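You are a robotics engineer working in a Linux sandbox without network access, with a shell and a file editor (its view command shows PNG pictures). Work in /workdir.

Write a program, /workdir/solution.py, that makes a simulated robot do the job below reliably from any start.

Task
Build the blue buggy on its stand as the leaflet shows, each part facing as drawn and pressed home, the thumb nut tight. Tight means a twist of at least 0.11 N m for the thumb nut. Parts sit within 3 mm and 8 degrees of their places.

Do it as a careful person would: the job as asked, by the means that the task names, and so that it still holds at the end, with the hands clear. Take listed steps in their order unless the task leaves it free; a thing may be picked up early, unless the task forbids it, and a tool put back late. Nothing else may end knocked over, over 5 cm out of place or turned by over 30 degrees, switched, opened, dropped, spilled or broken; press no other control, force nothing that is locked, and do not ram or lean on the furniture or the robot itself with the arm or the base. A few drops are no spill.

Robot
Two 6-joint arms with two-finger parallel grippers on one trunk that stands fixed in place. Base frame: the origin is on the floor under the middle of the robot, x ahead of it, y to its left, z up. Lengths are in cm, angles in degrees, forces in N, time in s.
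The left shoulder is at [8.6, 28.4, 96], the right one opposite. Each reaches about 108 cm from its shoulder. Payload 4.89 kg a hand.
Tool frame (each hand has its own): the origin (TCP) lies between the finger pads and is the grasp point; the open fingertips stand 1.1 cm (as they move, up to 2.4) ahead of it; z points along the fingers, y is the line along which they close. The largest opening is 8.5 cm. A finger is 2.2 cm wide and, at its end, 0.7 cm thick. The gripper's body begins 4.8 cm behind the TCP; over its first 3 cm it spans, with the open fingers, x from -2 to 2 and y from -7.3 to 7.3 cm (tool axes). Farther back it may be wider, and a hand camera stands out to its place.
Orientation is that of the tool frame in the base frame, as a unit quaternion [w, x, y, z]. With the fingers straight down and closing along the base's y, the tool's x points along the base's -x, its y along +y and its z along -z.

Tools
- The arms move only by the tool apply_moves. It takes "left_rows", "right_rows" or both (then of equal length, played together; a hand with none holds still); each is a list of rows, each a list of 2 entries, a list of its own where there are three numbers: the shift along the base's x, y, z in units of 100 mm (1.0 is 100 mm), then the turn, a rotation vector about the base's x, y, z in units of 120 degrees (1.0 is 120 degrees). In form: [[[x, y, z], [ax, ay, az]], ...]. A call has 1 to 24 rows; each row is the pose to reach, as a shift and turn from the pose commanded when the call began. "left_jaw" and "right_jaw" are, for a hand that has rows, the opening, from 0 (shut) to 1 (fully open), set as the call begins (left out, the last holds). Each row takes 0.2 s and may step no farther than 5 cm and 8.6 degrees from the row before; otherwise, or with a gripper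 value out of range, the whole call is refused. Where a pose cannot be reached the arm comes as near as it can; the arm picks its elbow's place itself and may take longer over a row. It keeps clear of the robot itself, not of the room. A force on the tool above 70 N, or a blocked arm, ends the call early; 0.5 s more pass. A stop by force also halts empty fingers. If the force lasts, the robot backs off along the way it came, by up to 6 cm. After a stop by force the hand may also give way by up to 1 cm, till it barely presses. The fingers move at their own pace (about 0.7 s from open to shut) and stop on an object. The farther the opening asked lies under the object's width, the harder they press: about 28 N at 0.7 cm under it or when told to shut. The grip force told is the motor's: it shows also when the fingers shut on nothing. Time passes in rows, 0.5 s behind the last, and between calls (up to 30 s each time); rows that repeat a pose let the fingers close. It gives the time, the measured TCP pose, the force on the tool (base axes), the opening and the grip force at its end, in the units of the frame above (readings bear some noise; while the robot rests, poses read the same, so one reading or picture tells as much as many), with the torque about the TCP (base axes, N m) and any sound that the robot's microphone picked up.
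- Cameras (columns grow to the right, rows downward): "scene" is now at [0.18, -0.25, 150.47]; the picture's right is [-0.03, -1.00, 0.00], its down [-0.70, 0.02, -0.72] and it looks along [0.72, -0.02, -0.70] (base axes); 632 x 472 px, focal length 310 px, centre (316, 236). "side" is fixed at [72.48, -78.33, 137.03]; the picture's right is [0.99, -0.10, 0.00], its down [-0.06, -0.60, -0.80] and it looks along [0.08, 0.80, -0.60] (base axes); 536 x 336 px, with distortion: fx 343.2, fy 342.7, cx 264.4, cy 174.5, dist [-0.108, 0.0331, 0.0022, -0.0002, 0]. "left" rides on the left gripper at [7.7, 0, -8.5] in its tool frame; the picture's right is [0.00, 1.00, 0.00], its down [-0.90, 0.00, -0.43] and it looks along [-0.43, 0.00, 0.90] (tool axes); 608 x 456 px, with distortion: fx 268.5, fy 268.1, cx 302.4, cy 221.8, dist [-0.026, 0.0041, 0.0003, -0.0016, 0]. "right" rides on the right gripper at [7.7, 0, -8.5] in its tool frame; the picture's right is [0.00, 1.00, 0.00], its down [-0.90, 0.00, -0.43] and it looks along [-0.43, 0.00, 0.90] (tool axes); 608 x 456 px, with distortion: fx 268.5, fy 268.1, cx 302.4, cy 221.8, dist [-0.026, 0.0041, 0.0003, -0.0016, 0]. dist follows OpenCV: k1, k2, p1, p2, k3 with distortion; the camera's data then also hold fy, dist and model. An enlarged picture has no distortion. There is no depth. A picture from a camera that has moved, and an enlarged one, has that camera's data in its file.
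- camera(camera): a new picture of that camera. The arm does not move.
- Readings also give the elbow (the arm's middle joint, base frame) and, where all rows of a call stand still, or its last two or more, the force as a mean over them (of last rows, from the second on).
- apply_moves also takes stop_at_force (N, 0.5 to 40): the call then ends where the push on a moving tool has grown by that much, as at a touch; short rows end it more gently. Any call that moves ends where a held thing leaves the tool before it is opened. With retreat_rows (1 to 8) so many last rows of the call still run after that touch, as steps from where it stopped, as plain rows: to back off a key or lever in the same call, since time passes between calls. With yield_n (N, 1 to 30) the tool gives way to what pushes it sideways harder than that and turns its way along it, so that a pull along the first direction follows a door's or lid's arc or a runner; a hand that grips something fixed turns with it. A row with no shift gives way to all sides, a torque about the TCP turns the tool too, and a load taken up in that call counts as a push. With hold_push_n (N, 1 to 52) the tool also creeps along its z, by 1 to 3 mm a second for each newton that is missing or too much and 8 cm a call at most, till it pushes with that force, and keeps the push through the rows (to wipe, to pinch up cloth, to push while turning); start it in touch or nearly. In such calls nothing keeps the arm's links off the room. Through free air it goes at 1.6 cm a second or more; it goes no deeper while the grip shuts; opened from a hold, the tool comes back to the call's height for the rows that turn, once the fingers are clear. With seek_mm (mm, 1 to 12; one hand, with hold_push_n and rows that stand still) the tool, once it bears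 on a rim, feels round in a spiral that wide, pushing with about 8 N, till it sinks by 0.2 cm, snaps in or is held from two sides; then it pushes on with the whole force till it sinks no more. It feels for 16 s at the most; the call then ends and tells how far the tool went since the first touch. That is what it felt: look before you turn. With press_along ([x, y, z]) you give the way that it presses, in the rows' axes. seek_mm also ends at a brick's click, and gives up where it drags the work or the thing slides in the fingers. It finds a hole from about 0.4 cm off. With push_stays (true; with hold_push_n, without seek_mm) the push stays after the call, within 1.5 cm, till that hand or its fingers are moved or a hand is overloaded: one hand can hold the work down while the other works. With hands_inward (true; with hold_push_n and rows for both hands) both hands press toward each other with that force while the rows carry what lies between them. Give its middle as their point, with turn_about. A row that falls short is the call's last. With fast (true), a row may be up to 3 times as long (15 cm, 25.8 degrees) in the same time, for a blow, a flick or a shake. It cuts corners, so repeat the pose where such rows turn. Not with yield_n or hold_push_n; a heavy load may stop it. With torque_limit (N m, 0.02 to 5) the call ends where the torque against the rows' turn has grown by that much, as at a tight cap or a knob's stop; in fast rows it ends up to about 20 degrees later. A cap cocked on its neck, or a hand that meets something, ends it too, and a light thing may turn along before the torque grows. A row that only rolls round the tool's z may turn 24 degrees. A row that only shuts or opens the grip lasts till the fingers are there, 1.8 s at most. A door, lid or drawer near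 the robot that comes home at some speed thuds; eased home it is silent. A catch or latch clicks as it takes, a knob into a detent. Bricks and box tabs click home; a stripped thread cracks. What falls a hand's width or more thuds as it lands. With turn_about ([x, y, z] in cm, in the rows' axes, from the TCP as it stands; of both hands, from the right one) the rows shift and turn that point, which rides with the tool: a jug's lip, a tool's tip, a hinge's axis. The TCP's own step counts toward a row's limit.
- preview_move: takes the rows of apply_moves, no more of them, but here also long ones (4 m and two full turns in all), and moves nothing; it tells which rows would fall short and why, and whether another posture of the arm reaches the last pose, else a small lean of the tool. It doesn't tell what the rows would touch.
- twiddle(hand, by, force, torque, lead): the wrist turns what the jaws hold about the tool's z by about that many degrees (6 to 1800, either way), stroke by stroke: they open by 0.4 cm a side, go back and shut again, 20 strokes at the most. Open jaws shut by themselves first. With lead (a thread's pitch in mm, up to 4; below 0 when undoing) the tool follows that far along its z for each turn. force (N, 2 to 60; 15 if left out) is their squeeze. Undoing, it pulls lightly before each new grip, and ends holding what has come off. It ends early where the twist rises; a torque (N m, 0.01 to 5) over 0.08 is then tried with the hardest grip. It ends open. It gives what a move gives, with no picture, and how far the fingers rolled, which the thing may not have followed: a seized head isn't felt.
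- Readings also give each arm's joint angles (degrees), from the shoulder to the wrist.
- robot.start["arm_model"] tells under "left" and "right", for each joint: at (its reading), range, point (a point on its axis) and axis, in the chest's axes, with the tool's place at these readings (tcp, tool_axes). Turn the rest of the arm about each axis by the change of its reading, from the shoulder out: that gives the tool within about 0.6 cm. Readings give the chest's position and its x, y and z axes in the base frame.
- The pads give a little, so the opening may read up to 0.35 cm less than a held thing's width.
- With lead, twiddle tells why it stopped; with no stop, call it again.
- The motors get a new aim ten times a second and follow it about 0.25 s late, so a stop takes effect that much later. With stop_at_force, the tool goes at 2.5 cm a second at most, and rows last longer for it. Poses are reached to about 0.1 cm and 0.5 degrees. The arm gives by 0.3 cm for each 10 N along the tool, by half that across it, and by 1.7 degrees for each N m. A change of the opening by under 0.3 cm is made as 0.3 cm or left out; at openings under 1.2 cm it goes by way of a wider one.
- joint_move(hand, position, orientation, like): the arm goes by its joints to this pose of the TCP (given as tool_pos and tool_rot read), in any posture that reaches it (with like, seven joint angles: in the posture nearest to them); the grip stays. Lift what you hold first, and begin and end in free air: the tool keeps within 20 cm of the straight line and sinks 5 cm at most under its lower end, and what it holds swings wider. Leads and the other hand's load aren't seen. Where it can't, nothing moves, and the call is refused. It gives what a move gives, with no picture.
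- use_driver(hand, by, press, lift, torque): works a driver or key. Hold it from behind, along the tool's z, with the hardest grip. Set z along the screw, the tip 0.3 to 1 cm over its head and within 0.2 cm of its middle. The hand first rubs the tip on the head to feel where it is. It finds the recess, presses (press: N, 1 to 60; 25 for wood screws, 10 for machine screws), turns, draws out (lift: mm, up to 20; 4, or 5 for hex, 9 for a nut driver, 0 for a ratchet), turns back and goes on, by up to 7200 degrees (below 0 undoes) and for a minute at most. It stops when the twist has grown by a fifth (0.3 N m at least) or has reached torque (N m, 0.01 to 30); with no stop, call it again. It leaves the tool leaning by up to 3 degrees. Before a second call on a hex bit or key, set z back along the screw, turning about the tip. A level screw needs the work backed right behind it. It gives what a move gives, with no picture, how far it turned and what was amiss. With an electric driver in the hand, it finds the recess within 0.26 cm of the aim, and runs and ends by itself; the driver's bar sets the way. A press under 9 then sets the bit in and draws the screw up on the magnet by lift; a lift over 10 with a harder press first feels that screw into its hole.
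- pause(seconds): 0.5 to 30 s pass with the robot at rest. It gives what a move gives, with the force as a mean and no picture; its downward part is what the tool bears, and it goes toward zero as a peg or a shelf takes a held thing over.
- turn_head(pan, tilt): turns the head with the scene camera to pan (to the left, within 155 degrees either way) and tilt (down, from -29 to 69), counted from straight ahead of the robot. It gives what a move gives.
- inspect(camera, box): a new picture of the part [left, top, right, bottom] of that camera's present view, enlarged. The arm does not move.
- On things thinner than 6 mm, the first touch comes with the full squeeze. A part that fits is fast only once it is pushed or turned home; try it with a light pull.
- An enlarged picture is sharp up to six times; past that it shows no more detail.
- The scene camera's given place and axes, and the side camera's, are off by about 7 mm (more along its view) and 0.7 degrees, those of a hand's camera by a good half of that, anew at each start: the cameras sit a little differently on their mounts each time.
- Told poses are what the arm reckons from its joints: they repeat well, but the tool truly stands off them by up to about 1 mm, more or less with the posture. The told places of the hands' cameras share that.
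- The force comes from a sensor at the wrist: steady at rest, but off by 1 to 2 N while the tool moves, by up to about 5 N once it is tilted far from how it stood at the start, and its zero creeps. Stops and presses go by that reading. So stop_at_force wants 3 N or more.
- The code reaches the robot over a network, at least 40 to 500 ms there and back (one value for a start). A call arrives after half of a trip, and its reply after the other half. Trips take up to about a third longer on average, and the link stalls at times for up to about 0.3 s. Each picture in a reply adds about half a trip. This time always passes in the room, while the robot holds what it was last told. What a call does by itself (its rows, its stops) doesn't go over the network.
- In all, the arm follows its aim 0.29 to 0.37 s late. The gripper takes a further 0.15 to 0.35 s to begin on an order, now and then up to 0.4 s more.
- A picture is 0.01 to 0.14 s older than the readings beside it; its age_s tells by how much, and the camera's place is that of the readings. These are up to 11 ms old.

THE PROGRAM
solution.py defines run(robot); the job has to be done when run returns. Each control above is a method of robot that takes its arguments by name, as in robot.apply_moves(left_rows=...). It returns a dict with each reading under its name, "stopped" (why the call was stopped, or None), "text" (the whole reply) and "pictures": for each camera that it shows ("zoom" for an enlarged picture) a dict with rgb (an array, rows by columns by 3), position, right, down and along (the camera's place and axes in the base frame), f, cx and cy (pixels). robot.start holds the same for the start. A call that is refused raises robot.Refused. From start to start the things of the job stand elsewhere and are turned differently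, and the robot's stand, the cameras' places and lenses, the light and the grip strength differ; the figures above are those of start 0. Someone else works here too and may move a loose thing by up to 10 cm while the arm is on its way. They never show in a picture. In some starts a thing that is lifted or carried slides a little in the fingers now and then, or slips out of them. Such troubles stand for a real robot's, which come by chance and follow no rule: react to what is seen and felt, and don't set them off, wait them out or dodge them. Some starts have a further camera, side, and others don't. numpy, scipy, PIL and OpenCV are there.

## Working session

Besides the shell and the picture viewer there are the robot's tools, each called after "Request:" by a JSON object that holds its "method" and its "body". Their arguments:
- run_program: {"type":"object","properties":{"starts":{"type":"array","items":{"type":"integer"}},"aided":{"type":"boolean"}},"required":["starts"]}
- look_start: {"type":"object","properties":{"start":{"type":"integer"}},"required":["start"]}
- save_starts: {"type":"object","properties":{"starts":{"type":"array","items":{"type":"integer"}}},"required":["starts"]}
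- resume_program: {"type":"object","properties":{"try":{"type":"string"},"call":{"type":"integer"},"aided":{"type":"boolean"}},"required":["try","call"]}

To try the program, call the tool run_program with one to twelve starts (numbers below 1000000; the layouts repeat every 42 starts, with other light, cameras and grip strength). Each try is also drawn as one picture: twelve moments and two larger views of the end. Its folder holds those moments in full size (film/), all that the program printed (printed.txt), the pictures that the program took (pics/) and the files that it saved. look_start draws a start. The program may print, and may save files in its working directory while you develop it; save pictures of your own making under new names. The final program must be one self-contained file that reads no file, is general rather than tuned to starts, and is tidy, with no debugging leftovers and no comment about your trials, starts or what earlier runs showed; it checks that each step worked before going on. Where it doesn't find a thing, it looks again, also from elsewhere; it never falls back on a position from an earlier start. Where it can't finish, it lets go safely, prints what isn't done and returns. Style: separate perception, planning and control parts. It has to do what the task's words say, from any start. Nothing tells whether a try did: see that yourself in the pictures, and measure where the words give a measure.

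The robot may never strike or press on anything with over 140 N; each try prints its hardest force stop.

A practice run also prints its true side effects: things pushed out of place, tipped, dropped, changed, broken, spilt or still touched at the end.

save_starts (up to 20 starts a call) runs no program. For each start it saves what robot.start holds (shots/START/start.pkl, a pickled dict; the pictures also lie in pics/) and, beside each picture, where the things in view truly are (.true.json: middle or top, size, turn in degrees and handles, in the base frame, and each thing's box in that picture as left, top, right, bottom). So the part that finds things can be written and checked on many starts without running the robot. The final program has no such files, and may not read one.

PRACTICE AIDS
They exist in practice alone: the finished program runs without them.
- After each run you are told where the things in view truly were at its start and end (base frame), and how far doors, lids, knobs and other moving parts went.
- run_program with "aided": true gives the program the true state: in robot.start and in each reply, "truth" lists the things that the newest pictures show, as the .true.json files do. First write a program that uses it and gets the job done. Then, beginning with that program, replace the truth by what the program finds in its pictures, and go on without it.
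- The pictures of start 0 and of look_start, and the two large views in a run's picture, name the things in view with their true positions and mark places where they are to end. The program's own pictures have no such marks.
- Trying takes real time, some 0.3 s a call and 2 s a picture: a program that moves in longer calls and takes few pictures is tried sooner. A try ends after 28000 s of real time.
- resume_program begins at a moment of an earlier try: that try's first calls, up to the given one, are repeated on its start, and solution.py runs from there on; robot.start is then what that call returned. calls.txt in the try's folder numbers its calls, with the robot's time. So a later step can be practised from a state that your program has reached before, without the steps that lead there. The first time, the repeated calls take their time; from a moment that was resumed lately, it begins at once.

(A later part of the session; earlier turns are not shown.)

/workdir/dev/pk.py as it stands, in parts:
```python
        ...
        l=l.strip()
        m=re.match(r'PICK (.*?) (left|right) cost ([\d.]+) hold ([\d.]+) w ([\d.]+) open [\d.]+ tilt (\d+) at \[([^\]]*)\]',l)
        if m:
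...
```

View /workdir/v.png

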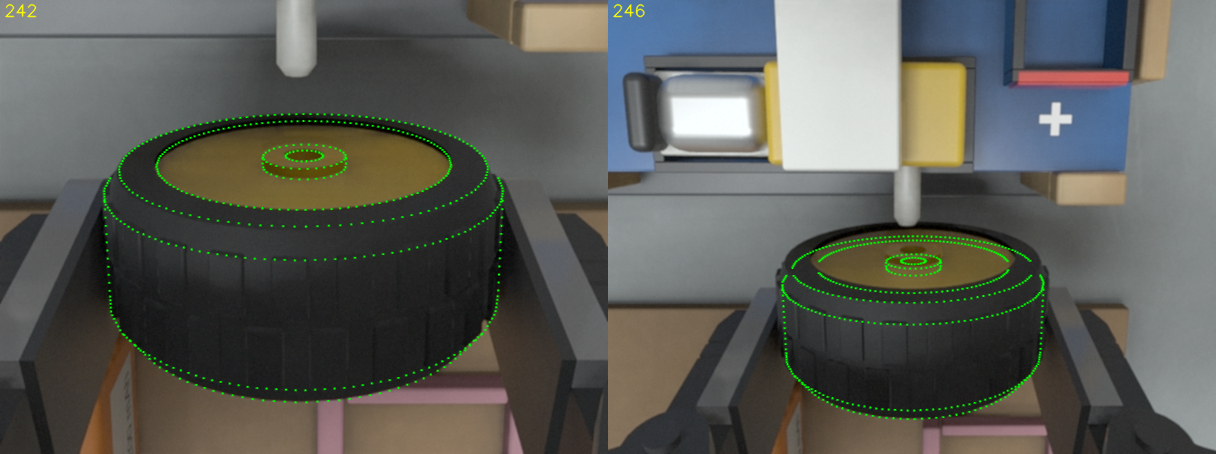

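```bash
cd /workdir && cat src/00_head.py src/05_geometry.py src/20_views.py
```

```text
"""Builds the blue buggy on its stand.

The file has six parts: geometry, the kit, perception, planning, control and the job.
Lengths are in cm, angles in degrees, forces in N. A pose is a 4 x 4 matrix.
"""
import itertools
from contextlib import suppress
from dataclasses import dataclass, field
from functools import lru_cache, partial

import cv2
import numpy as np
from numpy.lib.stride_tricks import sliding_window_view
from scipy import ndimage
from scipy.optimize import least_squares
from scipy.spatial import ConvexHull
from scipy.spatial.transform import Rotation


# ======================================================================================
# Geometry
# ======================================================================================

X, Y, Z = np.eye(3)


def norm(v):
    return np.linalg.norm(v, axis=-1)


def dot(a, b):
    return (a * b).sum(-1)


def unit(v):
    v = np.asarray(v, float)
    return v / np.maximum(norm(v), 1e-12)[..., None]


def turn(axis, degrees):
    """The matrix that turns about a unit axis; a stack of them for an array of angles."""
    x, y, z = axis
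    cross = np.array([[0, -z, y], [z, 0, -x], [-y, x, 0]])
    radians = np.radians(degrees)[..., None, None]
    return np.eye(3) + np.sin(radians) * cross + (1 - np.cos(radians)) * (cross @ cross)


def rotvec(rot):
    return Rotation.from_matrix(rot).as_rotvec(degrees=True)


def from_rotvec(vector):
    return turn(unit(vector), norm(vector))


def angle(a, b):
    return np.degrees(np.arccos(np.clip(dot(unit(a), unit(b)), -1, 1)))


def shortest_turn(a, b):
    """The least rotation that takes direction a to direction b."""
    axis = np.cross(a, b)
    if norm(axis) < 1e-9:
        axis = np.cross(a, X if abs(unit(a)[0]) < 0.9 else Y)
    return turn(unit(axis), angle(a, b))


def swing(axis, a, b):
    """The angle about the axis from a to b."""
    return np.degrees(np.arctan2(np.cross(a, b) @ axis, dot(a, b) - (a @ axis) * (b @ axis)))


def rotate(rot, vector):
    return (rot @ np.asarray(vector)[..., None])[..., 0]


def pose(position=(0, 0, 0), rot=np.eye(3)):
    out = np.zeros(np.broadcast_shapes(np.shape(position)[:-1], np.shape(rot)[:-2]) + (4, 4))
    out[..., :3, :3], out[..., :3, 3], out[..., 3, 3] = rot, position, 1
    return out


def inverse(p):
    back = np.swapaxes(p[..., :3, :3], -1, -2)
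    return pose(-rotate(back, p[..., :3, 3]), back)


def apply(p, points):
    """The points carried by a pose; for a stack of poses, one set of points for each."""
    origin = p[:3, 3] if p.ndim == 2 else p[:, None, :3, 3]
    return np.asarray(points) @ np.swapaxes(p[..., :3, :3], -1, -2) + origin


def shifted(p, shift):
    return pose(p[..., :3, 3] + shift, p[..., :3, :3])


def squared(axes):
    """The rotation nearest to three roughly square axes."""
    u, _, v = np.linalg.svd(np.transpose(axes))
    return u @ v


def grid(*ticks):
    return np.stack(np.meshgrid(*ticks, indexing='ij'), -1).reshape(-1, len(ticks))


def twisted(p, twist):
    """The pose moved by a shift and turned about its own origin (radians, outer axes)."""
    return pose(p[:3, 3] + twist[:3], from_rotvec(np.degrees(twist[3:])) @ p[:3, :3])


def twist_between(a, b):
    return np.r_[b[:3, 3] - a[:3, 3], np.radians(rotvec(b[:3, :3] @ a[:3, :3].T))]


def apart(a, b):
    """Distance and angle between two poses."""
    twist = twist_between(a, b)
    return norm(twist[:3]), np.degrees(norm(twist[3:]))


def sphere_points(count):
    k = np.arange(count) + 0.5
    z, around = 1 - 2 * k / count, k * np.pi * (3 - 5 ** 0.5)
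    return np.c_[np.sqrt(1 - z * z) * np.cos(around), np.sqrt(1 - z * z) * np.sin(around), z]


@dataclass
class Solid:
    """A convex piece: the hull of its corners, grown by the radius of its rounded edges."""
    corners: np.ndarray
    paint: str
    rounding: float = 0.0


def box(xs, ys, zs, paint, rounding=0.0):
    spans = [(min(s) + rounding, max(s) - rounding) for s in (xs, ys, zs)]
    return Solid(grid(*spans).astype(float), paint, rounding)


def about(middle, half):
    return middle - half, middle + half


def disc(axis, centre, radius, span, paint, sides=20):
    return lathe(axis, centre, [(radius, place) for place in span], paint, sides)


def lathe(axis, centre, profile, paint, sides=20):
    """A solid of revolution about axis 0, 1 or 2; the profile lists (radius, place)."""
    around = np.arange(sides) * 2 * np.pi / sides
    ring = np.c_[np.cos(around), np.sin(around)] * (1 + 3.3 / sides ** 2)
    rings = [np.insert(centre + radius * ring, axis, place, axis=1) for radius, place in profile]
    return Solid(np.concatenate(rings), paint)


def walls(xs, ys, zs, thickness, paint):
    """Four walls whose outside spans xs and ys."""
    (x0, x1), (y0, y1) = sorted(xs), sorted(ys)
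    return [box((x0, x1), (y0, y0 + thickness), zs, paint),
            box((x0, x1), (y1 - thickness, y1), zs, paint),
            box((x0, x0 + thickness), (y0 + thickness, y1 - thickness), zs, paint),
            box((x1 - thickness, x1), (y0 + thickness, y1 - thickness), zs, paint)]


def decal(face, outward=1):
    """The span of a printed mark through the face that it lies on."""
    return face - 0.06 * outward, face + 0.004 * outward


class Shape:
    """A union of solids, sampled along its edges and over its skin."""

    CREASE = np.cos(np.radians(24))

    def __init__(self, solids, spacing=0.1):
        self.solids, self.spacing = solids, spacing
        self.paints = np.array([PAINTS.index(s.paint) for s in solids])
        self.roundings = np.array([s.rounding for s in solids])
        self.corners = np.concatenate([s.corners for s in solids])
        self.hulls = [ConvexHull(s.corners) for s in solids]
        planes = [h.equations[np.unique(h.equations.round(5), axis=0, return_index=True)[1]]
                  - [0, 0, 0, s.rounding] for h, s in zip(self.hulls, solids)]
        self.solid_planes, self.planes = planes, np.concatenate(planes)
        self.first_plane = np.cumsum([0] + [len(p) for p in planes[:-1]])
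        self._sample_edges()
        self._sample_skin()
        grow = np.repeat(self.roundings, [len(s.corners) for s in solids])[:, None]
        outer = np.concatenate([self.corners + grow * d for d in (X, Y, Z, -X, -Y, -Z)])
        self.outline = outer[ConvexHull(outer).vertices]
        self.middle = (self.outline.min(0) + self.outline.max(0)) / 2
        self.radius = norm(self.outline - self.middle).max()

    def depths(self, points):
        """How far each point lies inside each solid."""
        heights = points @ self.planes[:, :3].T + self.planes[:, 3]
        return -np.maximum.reduceat(heights, self.first_plane, axis=1)

    def _paint_at(self, points, own):
        """The paint of another solid that holds each point, or -1."""
        inside = self.depths(points) > 0
        inside[np.arange(len(points)), own] = False
        return np.where(inside.any(1), self.paints[inside.argmax(1)], -1)

    def _sample_edges(self):
        rows, first = [], 0
        for own, hull in enumerate(self.hulls):
            for face, side in itertools.product(range(len(hull.simplices)), range(3)):
                other = hull.neighbors[face, side]
                a, b = hull.equations[face, :3], hull.equations[other, :3]
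                if other < face or a @ b > 0.99999:
                    continue
                ends = np.delete(hull.simplices[face], side)
                length = norm(hull.points[ends[1]] - hull.points[ends[0]])
                count = int(length / self.spacing + (0.5 if length < 0.08 else 1))
                rows += [(*(ends + first), (k + 0.5) / count, own, *a, *b) for k in range(count)]
            first += len(hull.points)
        rows = np.array(rows)
        ends, along, own = rows[:, :2].astype(int), rows[:, 2:3], rows[:, 3].astype(int)
        a, b = rows[:, 4:7], rows[:, 7:]
        points = self.corners[ends[:, 0]] * (1 - along) + self.corners[ends[:, 1]] * along
        grow = self.roundings[own][:, None]
        beyond = self._paint_at(points + unit(a + b) * (grow + 0.028), own)
        beside = [self._paint_at(points + p * grow + 0.028 * unit(p - q), own)
                  for p, q in ((a, b), (b, a))]
        buried = (beyond >= 0) & (beside[0] >= 0) & (beside[1] >= 0)
        seam = (beyond < 0) & ((beside[0] == self.paints[own]) | (beside[1] == self.paints[own]))
        keep = np.random.default_rng(0).permutation(np.flatnonzero(~buried & ~seam))
        self.edge_ends, self.edge_along = ends[keep], along[keep]
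        self.edge_points, self.edge_solid = points[keep], own[keep]
        self.edge_faces = a[keep], b[keep]
        self.edge_ways = unit(np.cross(a, b))[keep]
        self.edge_border = (np.maximum(*beside) >= 0)[keep]
        self.edge_sharp = (dot(a, b) < self.CREASE)[keep] & (grow[keep, 0] < 0.09)

    def _sample_skin(self):
        chance, rows = np.random.default_rng(1), []
        for own, hull in enumerate(self.hulls):
            triangles = hull.points[hull.simplices]
            areas = norm(np.cross(triangles[:, 1] - triangles[:, 0],
                                  triangles[:, 2] - triangles[:, 0])) / 2
            count = int(areas.sum() / (2 * self.spacing) ** 2) + 1
            picks = chance.choice(len(areas), count, p=areas / areas.sum())
            points = np.einsum('nk,nkd->nd', chance.dirichlet((1, 1, 1), count), triangles[picks])
            normals = hull.equations[picks, :3]
            rows.append(np.c_[points + normals * self.roundings[own], normals, [own] * count])
        rows = chance.permutation(np.concatenate(rows))
        rows = rows[self._paint_at(rows[:, :3] + 0.002 * rows[:, 3:6], rows[:, 6].astype(int)) < 0]
        self.skin_points, self.skin_normals = rows[:, :3], rows[:, 3:6]
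        self.skin_solid = rows[:, 6].astype(int)

    def hides(self, points, eye, own=None):
        """Which points the shape hides from the eye; a point's own solid doesn't count."""
        normals = self.planes[:, :3].astype(np.float32)
        heights = points.astype(np.float32) @ normals.T + (self.planes[:, 3] + 0.012).astype('f')
        slopes = (eye - points).astype(np.float32) @ normals.T + np.float32(1e-9)
        crossing = -heights / slopes
        enter = np.maximum.reduceat(np.where(slopes < 0, crossing, 0), self.first_plane, axis=1)
        leave = np.minimum.reduceat(np.where(slopes > 0, crossing, 1), self.first_plane, axis=1)
        hit = np.maximum(enter, 0) < leave
        if own is not None:
            hit[np.arange(len(points)), own] = False
        return hit.any(1)

    def contour(self, eye, most=500):
        """The edge samples seen from the eye: indices, places, sideways normals, weights."""
        a, b = self.edge_faces
        rays = unit(eye - self.edge_points)
        facing_a, facing_b = dot(rays, a) > 0, dot(rays, b) > 0
        rim = facing_a != facing_b
        across = np.cross(rays, self.edge_ways)
        drawn = (rim | (facing_a & self.edge_sharp)) & (norm(across) > 0.3)
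        seen = np.flatnonzero(drawn)[:2 * most]
        outward, across = unit(a + b)[seen], unit(across[seen])
        across *= np.where(dot(across, outward) < 0, -1, 1)[:, None]
        points = self.edge_points[seen] + self.roundings[self.edge_solid[seen]][:, None] * \
            np.where(rim[seen, None], across, outward)
        free = np.flatnonzero(~self.hides(points, eye, self.edge_solid[seen]))[:most]
        seen = seen[free]
        weights = np.where(rim[seen] | self.edge_border[seen], 1.0, 0.5)
        return seen, points[free], across[free], weights

    def skin(self, eye, most=300):
        """The skin samples seen from the eye, and their paints."""
        facing = dot(unit(eye - self.skin_points), self.skin_normals)
        seen = np.flatnonzero(facing > 0.25)[:2 * most]
        seen = seen[~self.hides(self.skin_points[seen], eye, self.skin_solid[seen])][:most]
        return self.skin_points[seen], self.paints[self.skin_solid[seen]]


# ======================================================================================
# Perception
# ======================================================================================

def told_pose(picture):
    return pose(picture['position'], squared([picture[k] for k in ('right', 'down', 'along')]))


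def in_sight(points, eye, things):
    """Which points none of the things hides from the eye."""
    seen = np.ones(len(points), bool)
    rays = unit(points - eye)
    for shape, where in things:
        near = norm(np.cross(rays, apply(where, shape.middle) - eye)) < shape.radius
        near = np.flatnonzero(near & seen)
        if len(near):
            back = inverse(where)
            seen[near] = ~shape.hides(apply(back, points[near]), apply(back, eye))
    return seen


class Camera:
    """A camera's lens, and what is learnt about it: its error on its mount, its colour cast."""

    def __init__(self, picture):
        self.focal, self.centre = picture['f'], np.array([picture['cx'], picture['cy']])
        self.size = np.array(picture['rgb'].shape[1::-1])
        self.error = np.eye(4)
        self.white = None

    def box_around(self, told, point, half):
        """The part of the picture that reaches half a width to either side of a point."""
        local = apply(inverse(told @ self.error), point)
        depth = max(local[2], 1)
        reach = np.minimum(half * self.focal / depth * np.array([1, 0.75]), self.size / 2 - 1)
        middle = np.clip(local[:2] / depth * self.focal + self.centre, reach, self.size - reach)
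        return [int(edge) for edge in (*(middle - reach), *(middle + reach))]


class View:
    """An enlarged picture, with the things that may stand between it and what it shows."""

    def __init__(self, picture, camera, blockers=()):
        self.camera, self.blockers = camera, list(blockers)
        self.rgb = np.asarray(picture['rgb'], np.float32)
        self.focal, self.centre = picture['f'], np.array([picture['cx'], picture['cy']]) - 0.5
        self.told = told_pose(picture)
        self.size = np.array(self.rgb.shape[1::-1])

    @property
    def pose(self):
        return self.told @ self.camera.error

    @property
    def eye(self):
        return self.pose[:3, 3]

    def project(self, points):
        local = apply(inverse(self.pose), points)
        return local[..., :2] / np.maximum(local[..., 2:], 0.1) * self.focal + self.centre

    def on_level(self, pixels, height):
        """Where the rays through some pixels meet a level plane."""
        flat = (np.asarray(pixels, float) - self.centre) / self.focal
        rays = np.concatenate([flat, np.ones_like(flat[..., :1])], -1) @ self.pose[:3, :3].T
        return self.eye + rays * (height - self.eye[2]) / np.minimum(rays[..., 2:], -1e-3)

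    def scale(self, point):
        """Pixels to the cm at a point."""
        return self.focal / max((point - self.eye) @ self.pose[:3, 2], 0.1)

    def shows(self, points, others=()):
        """Which points lie in the picture with no blocker or other thing before them."""
        pixels = self.project(points)
        seen = np.all((pixels > 3) & (pixels < self.size - 4), axis=1)
        seen[seen] = in_sight(points[seen], self.eye, [*self.blockers, *others])
        return seen

    def sample(self, pixels, image=None):
        pixels = pixels.astype(np.float32)
        return cv2.remap(self.rgb if image is None else image, pixels[..., 0], pixels[..., 1],
                         cv2.INTER_LINEAR, borderMode=cv2.BORDER_REPLICATE)


@dataclass
class EdgeHits:
    """Model edges in one view, and the steps in colour found on either side of them."""
    index: np.ndarray
    normals: np.ndarray
    levers: np.ndarray
    weights: np.ndarray
    offsets: np.ndarray
    strengths: np.ndarray
    pixel: float

    def match(self, twist, spread):
        """Each edge's likeliest offset after the twist, and how far to trust it."""
        moved = self.levers @ twist
        spread = max(spread, 0.8 * self.pixel)
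        odds = self.strengths * np.exp(-0.5 * ((self.offsets - moved[:, None]) / spread) ** 2)
        best = odds.argmax(1)[:, None]
        odds, offsets = (np.take_along_axis(v, best, 1)[:, 0] for v in (odds, self.offsets))
        return offsets, self.weights * odds


def find_edges(view, shape, where, reach, others=(), most=400):
    """Looks for steps in colour within reach of the shape's edges."""
    index, points, normals, weights = shape.contour(apply(inverse(where), view.eye), most)
    points, normals = apply(where, points), normals @ where[:3, :3].T
    seen = view.shows(points, others) & view.shows(points + 0.06 * normals, others)
    index, points, normals, weights = index[seen], points[seen], normals[seen], weights[seen]
    levers = np.c_[normals, np.cross(points - where[:3, 3], normals)]
    pixel = 1 / view.scale(apply(where, shape.middle))
    if not len(points):
        return EdgeHits(index, normals, levers, weights, np.zeros((0, 1)), np.zeros((0, 1)), pixel)
    step = max(0.75 * pixel, reach / 22)
    offsets = np.arange(-int(reach / step) - 4, int(reach / step) + 5) * step
    at = view.project(points)
    across = (view.project(points + 0.01 * normals) - at) / 0.01
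    along = unit(across) @ [[0, 1], [-1, 0]] * 1.5
    lines = at[:, None] + offsets[None, :, None] * across[:, None]
    colours = sum(view.sample(lines + k * along[:, None]) for k in (-1, 0, 1)) / 3
    fine = ndimage.gaussian_filter1d(colours, 1.1, axis=1, order=1, mode='nearest')
    level = ndimage.gaussian_filter1d(colours.mean(2), 3, axis=1, mode='nearest')
    slope = norm(fine)
    left, middle, right = slope[:, :-2], slope[:, 1:-1], slope[:, 2:]
    peak = (middle > left) & (middle >= right)
    between = 0.5 * (left - right) / np.minimum(left - 2 * middle + right, -1e-6)
    contrast = np.maximum(middle - 1.2, 0) / (level[:, 1:-1] + 40)
    strengths = np.where(peak, contrast / (contrast + 0.025), 0)
    top = np.argsort(-strengths, axis=1)[:, :6]
    places = np.take_along_axis(offsets[1:-1] + step * np.clip(between, -1, 1), top, 1)
    return EdgeHits(index, normals, levers, weights, places,
                    np.take_along_axis(strengths, top, 1), pixel)


@dataclass
class Fit:
    """A pose found in pictures, how well it fits, and how sharply they fix it."""
    pose: np.ndarray
    edges: float
    information: np.ndarray
    seen: int
    paint: float = 0.0
    sunk: float = 0.0

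    @property
    def score(self):
        return self.edges + self.paint - 0.5 * self.sunk

    @property
    def good(self):
        """Whether edges and colours agree; in shade or glare, many edges make up for the colours."""
        return self.edges > 0.42 and self.paint > 0.3 and self.score > 0.95 or \
            self.edges > 0.52 and self.paint > 0.15 and self.seen > 400

    @property
    def hidden(self):
        return self.seen < 50

    @property
    def confirmed(self):
        """Whether it bears out an expected pose; for that the edges do."""
        return self.good or self.edges > 0.5 and not self.hidden

    @property
    def evidence(self):
        return self.edges + 0.15 * np.log1p(self.seen)


def belief(where, shift, degrees, axes=np.eye(3)):
    """A prior: the pose, known to about these shifts along and angles about some axes."""
    spreads = np.r_[shift * np.ones(3), np.radians(degrees) * np.ones(3)]
    frame = np.kron(np.eye(2), axes) / spreads
    return where, frame @ frame.T


def levelled(where):
    return pose(where[:3, 3], shortest_turn(where[:3, 2], Z) @ where[:3, :3])


def refine(views, shape, where, spread=0.2, prior=None, others=(), most=400):
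    """Fits the shape's edges to the pictures, starting from a pose about spread off.

    The prior is a pose and the information matrix of a twist away from it.
    """
    loose = np.diag([1.0] * 3 + [shape.radius ** 2] * 3)
    spreads = [s for s in (0.3, 0.18, 0.1) if s <= spread] + [0.055, 0.035]
    for wide in spreads:
        hits = [find_edges(v, shape, where, 2.5 * wide, others, most) for v in views]
        levers = np.concatenate([h.levers for h in hits])
        twist = np.zeros(6)
        for narrow in np.linspace(1, 0.6, 5) * wide:
            offsets, trust = np.concatenate([h.match(twist, narrow) for h in hits], axis=1)
            information = (levers.T * trust) @ levers / 0.15 ** 2
            matrix, vector = information + 4 * loose, levers.T @ (trust * offsets) / 0.15 ** 2
            if prior is not None:
                matrix, vector = matrix + prior[1], vector + prior[1] @ twist_between(where, prior[0])
            twist = np.linalg.solve(matrix, vector)
        where = twisted(where, twist)
    found = sum(h.match(twist, 0.035)[1].sum() for h in hits)
    return Fit(where, found / max(sum(h.weights.sum() for h in hits), 20), information, len(levers))
```

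```bash
cd /workdir && cat src/34_routes.py src/40_control.py; cat dev/build.py
```

```text
ROW_STEP, ROW_TURN = 4.0, 7.5


def straight_path(start, goal, step=ROW_STEP):
    """Poses from start (left out) to goal, no more than a step and a row's turn apart."""
    distance, degrees = apart(start, goal)
    count = int(np.ceil(max(distance / step, degrees / ROW_TURN) - 0.002))
    return [twisted(start, twist_between(start, goal) * (k + 1) / count) for k in range(count)]


def crossings(arm, start, goal):
    """Paths that turn the tool as the joints like to: along a straight line, and along an arc."""
    ends = arm.solve(np.array([start, goal]))
    if not np.isnan(ends).any():
        count = int(max(abs(ends[1] - ends[0]).sum(), apart(start, goal)[0])) + 2
        arc = arm.forward(np.linspace(*ends, count))[0]
        yield pose(np.linspace(start[:3, 3], goal[:3, 3], count), arc[:, :3, :3])
        yield arc


def thinned(arm, path):
    """As few of a fine path's poses as keep the steps within a row's limits."""
    joints, kept = arm.solve(path), [0]
    for k in range(2, len(path)):
        distance, degrees = apart(path[kept[-1]], path[k])
        if distance > ROW_STEP or degrees > ROW_TURN or abs(joints[k] - joints[kept[-1]]).max() > 10:
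            kept.append(k - 1)
    return [*path[kept[1:]], path[-1]]


def lifts(arm, relief, tool, points, heights, drift):
    """The tool's pose lifted to each height, or as near to it as the arm goes.

    On its way up it drifts toward the shoulder by some share.
    """
    inward = unit((arm.points[0] - tool[:3, 3]) * (1, 1, 0))
    poses = shifted(tool, np.fmax(heights - tool[2, 3], 0)[:, None] * (Z + drift * inward))
    joints, room = arm.solve(poses), relief.room(poses, points)
    free = np.logical_and.accumulate(room >= min(room[0], 3))
    able = free & (joints[:, 2] > 10) & relief.admits(arm, joints)
    return poses[np.maximum.accumulate(able * np.arange(len(poses)))]


def plan_route(arm, relief, start, goal, points):
    """A lift, a crossing and a descent that carry the points over everything; or None."""
    heights = min(start[2, 3], goal[2, 3]) + np.arange(0, 32, 1.0)
    for drifts in itertools.product((0, 0.5), repeat=2):
        for up, over in zip(*(lifts(arm, relief, end, points, heights, drift)
                              for end, drift in zip((start, goal), drifts))):
            for path in crossings(arm, up, over):
                joints = arm.solve(path)
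                if not np.isnan(joints).any() and abs(np.diff(joints, axis=0)).max() < 8 and \
                        relief.admits(arm, joints).all() and relief.room(path, points, 4).all():
                    return straight_path(start, up), thinned(arm, path), straight_path(over, goal, 1)
    return None


def sighting_poses(mount, target, distance, rots):
    """The tool's poses, at these rotations, with the camera aimed at the target from a distance."""
    return pose(target - rots @ (mount[:3, 2] * distance + mount[:3, 3]), rots)


def outlook(headings, tilts):
    """The tool's rotation when tilted forward from upright and then turned to a heading."""
    return turn(Z, headings) @ turn(Y, -np.asarray(tilts)) @ DOWN


class Lookouts:
    """The poses from which one hand's camera can see a thing, and how good they are."""

    def __init__(self, arm, mount, relief, thing, others, distance):
        rots = outlook(*grid(np.arange(-180, 180, 15), (-4, 10, 24)).T)
        tools = np.concatenate([sighting_poses(mount, thing.middle, distance + more, rots)
                                for more in (0, 5)])
        joints = arm.solve(tools)
        costs = arm.strain(joints) + np.repeat([0, 0.7], len(rots)) + abs(tilt(tools) - 10) / 40
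        clear = relief.room(shifted(tools, -2 * Z), all_gripper_points(FULL_OPENING), 4) == 5
        able = np.isfinite(costs) & clear & relief.admits(arm, joints)
        self.arm, self.tools, self.joints, self.costs = arm, tools[able], joints[able], costs[able]
        self.target, self.eyes = thing.middle, (self.tools @ mount)[:, :3, 3]
        if thing.unread:
            mark = thing.kind.mark
            self.costs += np.min([self._hiding(apply(where, mark.spots), others) + 20 * np.fmax(
                0.5 - unit(self.eyes - self.target) @ where[:3, :3] @ mark.facing, 0)
                for where in thing.half_turns], axis=0)
        else:
            body = 0.9 * thing.shape.skin_points[:24] + 0.1 * thing.shape.middle
            self.costs += self._hiding(apply(thing.pose, body), others)

    def _hiding(self, points, others):
        return np.array([8 * (1 - in_sight(points, eye, others).mean()) for eye in self.eyes])

    def best(self, here, earlier_eyes):
        """A pose near the present one, with a line of sight unlike the earlier ones."""
        sights = unit(self.eyes - self.target)
        costs = self.costs + np.nan_to_num(abs(self.joints - self.arm.solve(here[None])).sum(1)) / 200
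        for eye in earlier_eyes:
            costs += 8 * np.fmax(1 - angle(sights, eye - self.target) / 50, 0)
        return self.tools[costs.argmin()]


# ======================================================================================
# Control
# ======================================================================================

class Setback(Exception):
    """A step didn't go as planned; its weight counts toward giving a part up."""
    weight = 1


class Lost(Setback):
    """A search found nothing."""
    weight = 3


class Cramped(Setback):
    """The fingers have no room round a part."""
    weight = 0.5


class Link:
    """The robot's controls, its newest readings, and how many snaps it has heard."""

    def __init__(self, robot):
        self.robot, self.readings, self.snaps = robot, dict(robot.start), 0

    def call(self, control, **arguments):
        try:
            reply = getattr(self.robot, control)(**arguments)
        except self.robot.Refused as refusal:
            raise Setback(f'{control} was refused: {refusal}') from refusal
        self.readings.update(reply)
        self.snaps += any(sound in str(reply.get('heard')) for sound in ('snap', 'click'))
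        return reply

    def enlarge(self, name, box):
        return self.call('inspect', camera=name, box=box)['pictures']['zoom']


class Head:
    """The scene camera."""

    def __init__(self, link):
        self.link, self.camera = link, Camera(link.readings['pictures']['scene'])
        self.told = None

    def face(self, pan, tilt):
        """Turns the head and takes in all that it sees."""
        self.link.call('turn_head', pan=pan, tilt=tilt)
        view = View(self.link.call('camera', camera='scene')['pictures']['scene'], self.camera)
        self.told = view.told
        return view

    def look(self, point, half):
        box = self.camera.box_around(self.told, point, half)
        return View(self.link.enlarge('scene', box), self.camera)


class Hand:
    """One arm with its gripper and camera.

    Its pose is where the tool is measured to be; its aim is where it was last told to be.
    """

    GIVE, EMPTY = 0.045, 0.5

    def __init__(self, link, side):
        start = link.readings
        chest = pose(start['chest position'], squared(start['chest axes']))
        self.link, self.side = link, side
        self.arm = Kinematics(start['arm_model'][side], chest)
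        self.camera = Camera(start['pictures'][side])
        self.pose = self.aim = self._told_pose()
        self.mount = inverse(self.pose) @ told_pose(start['pictures'][side])
        self.parking = pose((52, 47 * SIDES[side], 106), DOWN)
        self.load = self.grip = None

    def _told_pose(self):
        w, *vector = self.link.readings[f'{self.side}_tool_rot']
        return pose(self.link.readings[f'{self.side}_tool_pos'],
                    Rotation.from_quat([*vector, w]).as_matrix())

    @property
    def gap(self):
        return float(np.clip(self.link.readings[f'{self.side}_finger_gap'], 0, FULL_OPENING))

    @property
    def force(self):
        return np.array(self.link.readings[f'{self.side}_ft_force'])

    def short_of(self, goal, way):
        return (goal - self.pose)[:3, 3] @ way

    def rows(self, poses):
        twists = [twist_between(self.aim, p) for p in poses]
        return {f'{self.side}_rows': [[list(t[:3] / 10), list(np.degrees(t[3:]) / 120)]
                                      for t in twists]}

    def arrive(self, path, stopped):
        """Takes in the readings after a move; a stop leaves the aim at the tool, or beside it."""
        self.pose = self._told_pose()
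        if not stopped:
            self.aim = path[-1]
        elif "row's line" in stopped:
            way = unit((path[-1] - path[0])[:3, 3])
            self.aim = shifted(path[-1], -way * self.short_of(path[-1], way))
        else:
            self.aim = self.pose

    def _play(self, poses, gap=None, **options):
        if gap is not None:
            options[f'{self.side}_jaw'] = float(min(gap / FULL_OPENING, 1))
        reply = self.link.call('apply_moves', **self.rows(poses), **options)
        self.arrive([self.aim, *poses], reply['stopped'])
        if gap is None:
            self.check_load()
        return reply

    def check_load(self):
        if self.load and self.gap < self.EMPTY:
            raise Setback('it has slipped out of the fingers')

    def follow(self, path, gap=None, **options):
        """Moves through free air."""
        while path:
            near = list(itertools.takewhile(lambda p: apart(self.aim, p)[1] < 90, path[:24]))
            reply = self._play(near, gap, **options)
            distance, degrees = apart(self.pose, near[-1])
            miss = twist_between(self.aim, self.pose)
            self.aim = twisted(self.aim, miss * (0.8 if distance > 0.2 or degrees > 1 else 0.3))
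            if reply['stopped'] or distance > 0.8 or degrees > 4:
                raise Setback(f'the {self.side} arm fell short ({reply["stopped"]})')
            path, gap = path[len(near):], None

    def glide(self, goal):
        self.follow(straight_path(self.aim, goal, 0.8))

    def feel(self, goal, force=5, step=0.4):
        """Moves slowly, till it meets something; gives the distance that is left."""
        path = straight_path(self.aim, goal, step)
        while path:
            if self._play(path[:24], stop_at_force=force)['stopped']:
                break
            path = path[24:]
        return apart(self.pose, goal)[0]

    def push(self, way, distance, force):
        """Moves straight on from where the tool stands, till it's held up by the force."""
        self.feel(shifted(pose(self.pose[:3, 3], self.aim[:3, :3]), distance * way), force, 0.12)

    def set_gap(self, gap):
        self._play([self.aim], gap)

    def seek(self, way, width):
        """Feels round for an opening, in a spiral some mm wide, with a light push."""
        before = self.force
        reply = self._play([self.aim] * 2, hold_push_n=8, press_along=list(way), seek_mm=width)
        if not reply['stopped']:
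            self.aim = shifted(self.pose, self.GIVE * (before - self.force))

    def screw(self, degrees, pitch, torque):
        """Turns what the fingers stand round; gives whether the twist rose to the torque."""
        reply = self.link.call('twiddle', hand=self.side, by=degrees, force=20, torque=torque,
                               lead=pitch)
        self.pose = self.aim = self._told_pose()
        return 'torque asked' in str(reply['stopped'])

    def look(self, point, half):
        box = self.camera.box_around(self.pose @ self.mount, point, half)
        view = View(self.link.enlarge(self.side, box), self.camera)
        self.pose = view.told @ inverse(self.mount)
        view.blockers.append((gripper_shape(round(self.gap, 1)), self.pose))
        return view

    def outline(self, gap):
        """Points on the hand, at its present opening and at another, and on its load."""
        points = [all_gripper_points(self.gap), all_gripper_points(self.gap if gap is None else gap)]
        if self.load:
            points.append(apply(self.grip, self.load.shape.skin_points[:300]))
        return np.concatenate(points)


class Arms:
    """Moves the two hands about, one at a time, with the other one parked."""

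    def __init__(self, link, world):
        self.link, self.world = link, world
        self.hands = {side: Hand(link, side) for side in SIDES}

    def park(self, hand):
        if apart(hand.pose, hand.parking)[0] < 1:
            return
        if self.world.edge is None:
            hand.follow(thinned(hand.arm, next(crossings(hand.arm, hand.aim, hand.parking))))
        else:
            self.join(hand, hand.parking, None if hand.load else FULL_OPENING)

    def park_both(self):
        for hand in self.hands.values():
            self.park(hand)

    def press(self, pushes, force):
        """Drives hands on, each along a way and by some play, till the force is reached; eases off."""
        paths = {}
        for hand, way, play in pushes:
            start = pose(hand.pose[:3, 3], hand.aim[:3, :3])
            reach = play + 0.3 + 1.3 * hand.GIVE * force
            paths[hand] = [shifted(start, way * gone) for gone in np.linspace(0, reach, 24)]
        if not self._play_together(paths, stop_at_force=force):
            self._play_together({hand: [hand.pose] for hand in paths})
        for hand in paths:
            hand.check_load()

    def _play_together(self, paths, **options):
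        for hand, path in paths.items():
            options.update(hand.rows(path))
        stopped = self.link.call('apply_moves', **options)['stopped']
        for hand, path in paths.items():
            hand.arrive(path, stopped)
        return stopped

    def other(self, hand):
        return next(other for other in self.hands.values() if other is not hand)

    def travel(self, hand, goal, gap=None):
        self.park(self.other(hand))
        self.join(hand, goal, gap)

    def join(self, hand, goal, gap=None):
        """Moves a hand on its own side of the buggy, leaving the other one where it is."""
        legs = plan_route(hand.arm, Relief(self.world, hand.load), hand.aim, goal, hand.outline(gap))
        if legs is None:
            raise Setback(f'the {hand.side} arm has no way to go')
        lift, crossing, descent = legs
        hand.follow(lift)
        hand.follow(crossing, gap)
        if gap is not None and abs(hand.gap - gap) > 0.35:
            hand.set_gap(gap)
        hand.follow(descent, stop_at_force=10)
"""build.py [final] [state=path] [stop=name] [exp=file]"""
import sys,glob,base64,zlib
a=dict((x.split('=',1)+[''])[:2] for x in sys.argv[1:])
s=''.join(open(f).read() for f in sorted(glob.glob('/workdir/src/*.py')))
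if 'final' in a: s=''.join(l for l in s.splitlines(True) if '#DEV' not in l)
else:
    st=base64.b64encode(zlib.compress(open(a['state'],'rb').read())).decode() if 'state' in a else None
    n=int(a['state'].split('_')[-1][:-4]) if st else 0
    s+=f'\nSTATE = {st!r}\nFIRST_CALL = {n}\nSTOP_AT = {a.get("stop")!r}\nEXPERIMENT = None\n'
    if 'exp' in a: s+=open(a['exp']).read()
    s+=open('/workdir/dev/trailer.py').read()
compile(s,'solution.py','exec'); open('/workdir/solution.py','w').write(s); print(len(s.split('\n')),'lines')
```

```bash
cd /workdir && cat runs/02[0-46]_*/printed.txt | grep -E "^\[[0-9]+\]" | sed -E 's/^\[[0-9]+\] //; s/^(left|right) //; s/\(.*//' | sort | uniq -c | sort -rn | head -50; echo; cat runs/02[1-36]_*/log.txt | grep -E "PRINT .* force [0-9]+ True" | sed -E 's/PRINT (left |right )?//; s/ left .*//' | sort | uniq -c | sort -k2,2 -k5,5n
```

```text
     63 lamp: the fingers can't get at it
     63 The buggy is built.
     34 receiver: the fingers can't get at it
     32 lamp: the fingers shut on something of another width
     18 lamp: it isn't where it was
      9 distance sensor: the fingers can't get at it
      9 distance sensor: it isn't where it was
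      8 lamp: it has shifted in the fingers
      7 GAVE UP the right lamp couldn't be put on
      7 BIAS left lamp None
      6 lamp: it has slipped out of the fingers
      6 BIAS right lamp None
      5 distance sensor: the left arm fell short 
      4 receiver: it has slipped out of the fingers
      4 battery pack: it has slipped out of the fingers
      4 battery pack: it doesn't show where it was
      3 receiver: the fingers shut on something of another width
      3 lamp: the right lamp isn't to be found
      3 lamp: the left lamp isn't to be found
      3 lamp: it doesn't show where it was
      3 distance sensor: it doesn't go in
      3 GAVE UP the receiver couldn't be put on
      2 receiver: it doesn't show in its place
      2 motor: it has slipped out of the fingers
      2 driver shield: it has slipped out of the fingers
      2 distance sensor: the right arm fell short 
      2 distance sensor: it has slipped out of the fingers
      2 Not done: right lamp.
      2 Not done: left lamp.
      2 GAVE UP the left lamp couldn't be put on
      2 GAVE UP the distance sensor couldn't be put on
      1 wheel: it doesn't show in the fingers
      1 thumb nut: the fingers can't get at it
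      1 thumb nut: it has slipped out of the fingers
      1 thumb nut: it has shifted in the fingers
      1 thumb nut: it doesn't show in the fingers
      1 thumb nut: it doesn't show in its place
      1 receiver: it has shifted in the fingers
      1 lamp: the left arm fell short 
      1 lamp: it sits badly in the fingers
      1 lamp: it doesn't show in the fingers
      1 driver shield: the right arm fell short 
      1 driver shield: it doesn't show where it was
      1 distance sensor: the fingers shut on something of another width
      1 distance sensor: it doesn't show where it was
      1 distance sensor: it doesn't show in the fingers
      1 battery pack: the right arm fell short 
      1 battery pack: the fingers met something on their way down
      1 Traceback 
      1 Stopped: the right lamp isn't to be found.

     55 battery pack force 16 True
      4 battery pack force 20 True
     18 controller force 25 True
     30 controller force 20 True
     45 distance sensor force 12 True
      4 distance sensor force 16 True
     11 driver shield force 12 True
     29 driver shield force 16 True
      4 driver shield force 20 True
      4 driver shield force 25 True
     54 lamp force 12 True
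     57 lamp force 16 True
     96 motor force 10 True
     48 motor clamp force 10 True
     17 receiver force 16 True
     31 receiver force 12 True
      1 wheel force 25 True
     17 wheel force 16 True
     78 wheel force 20 True
```

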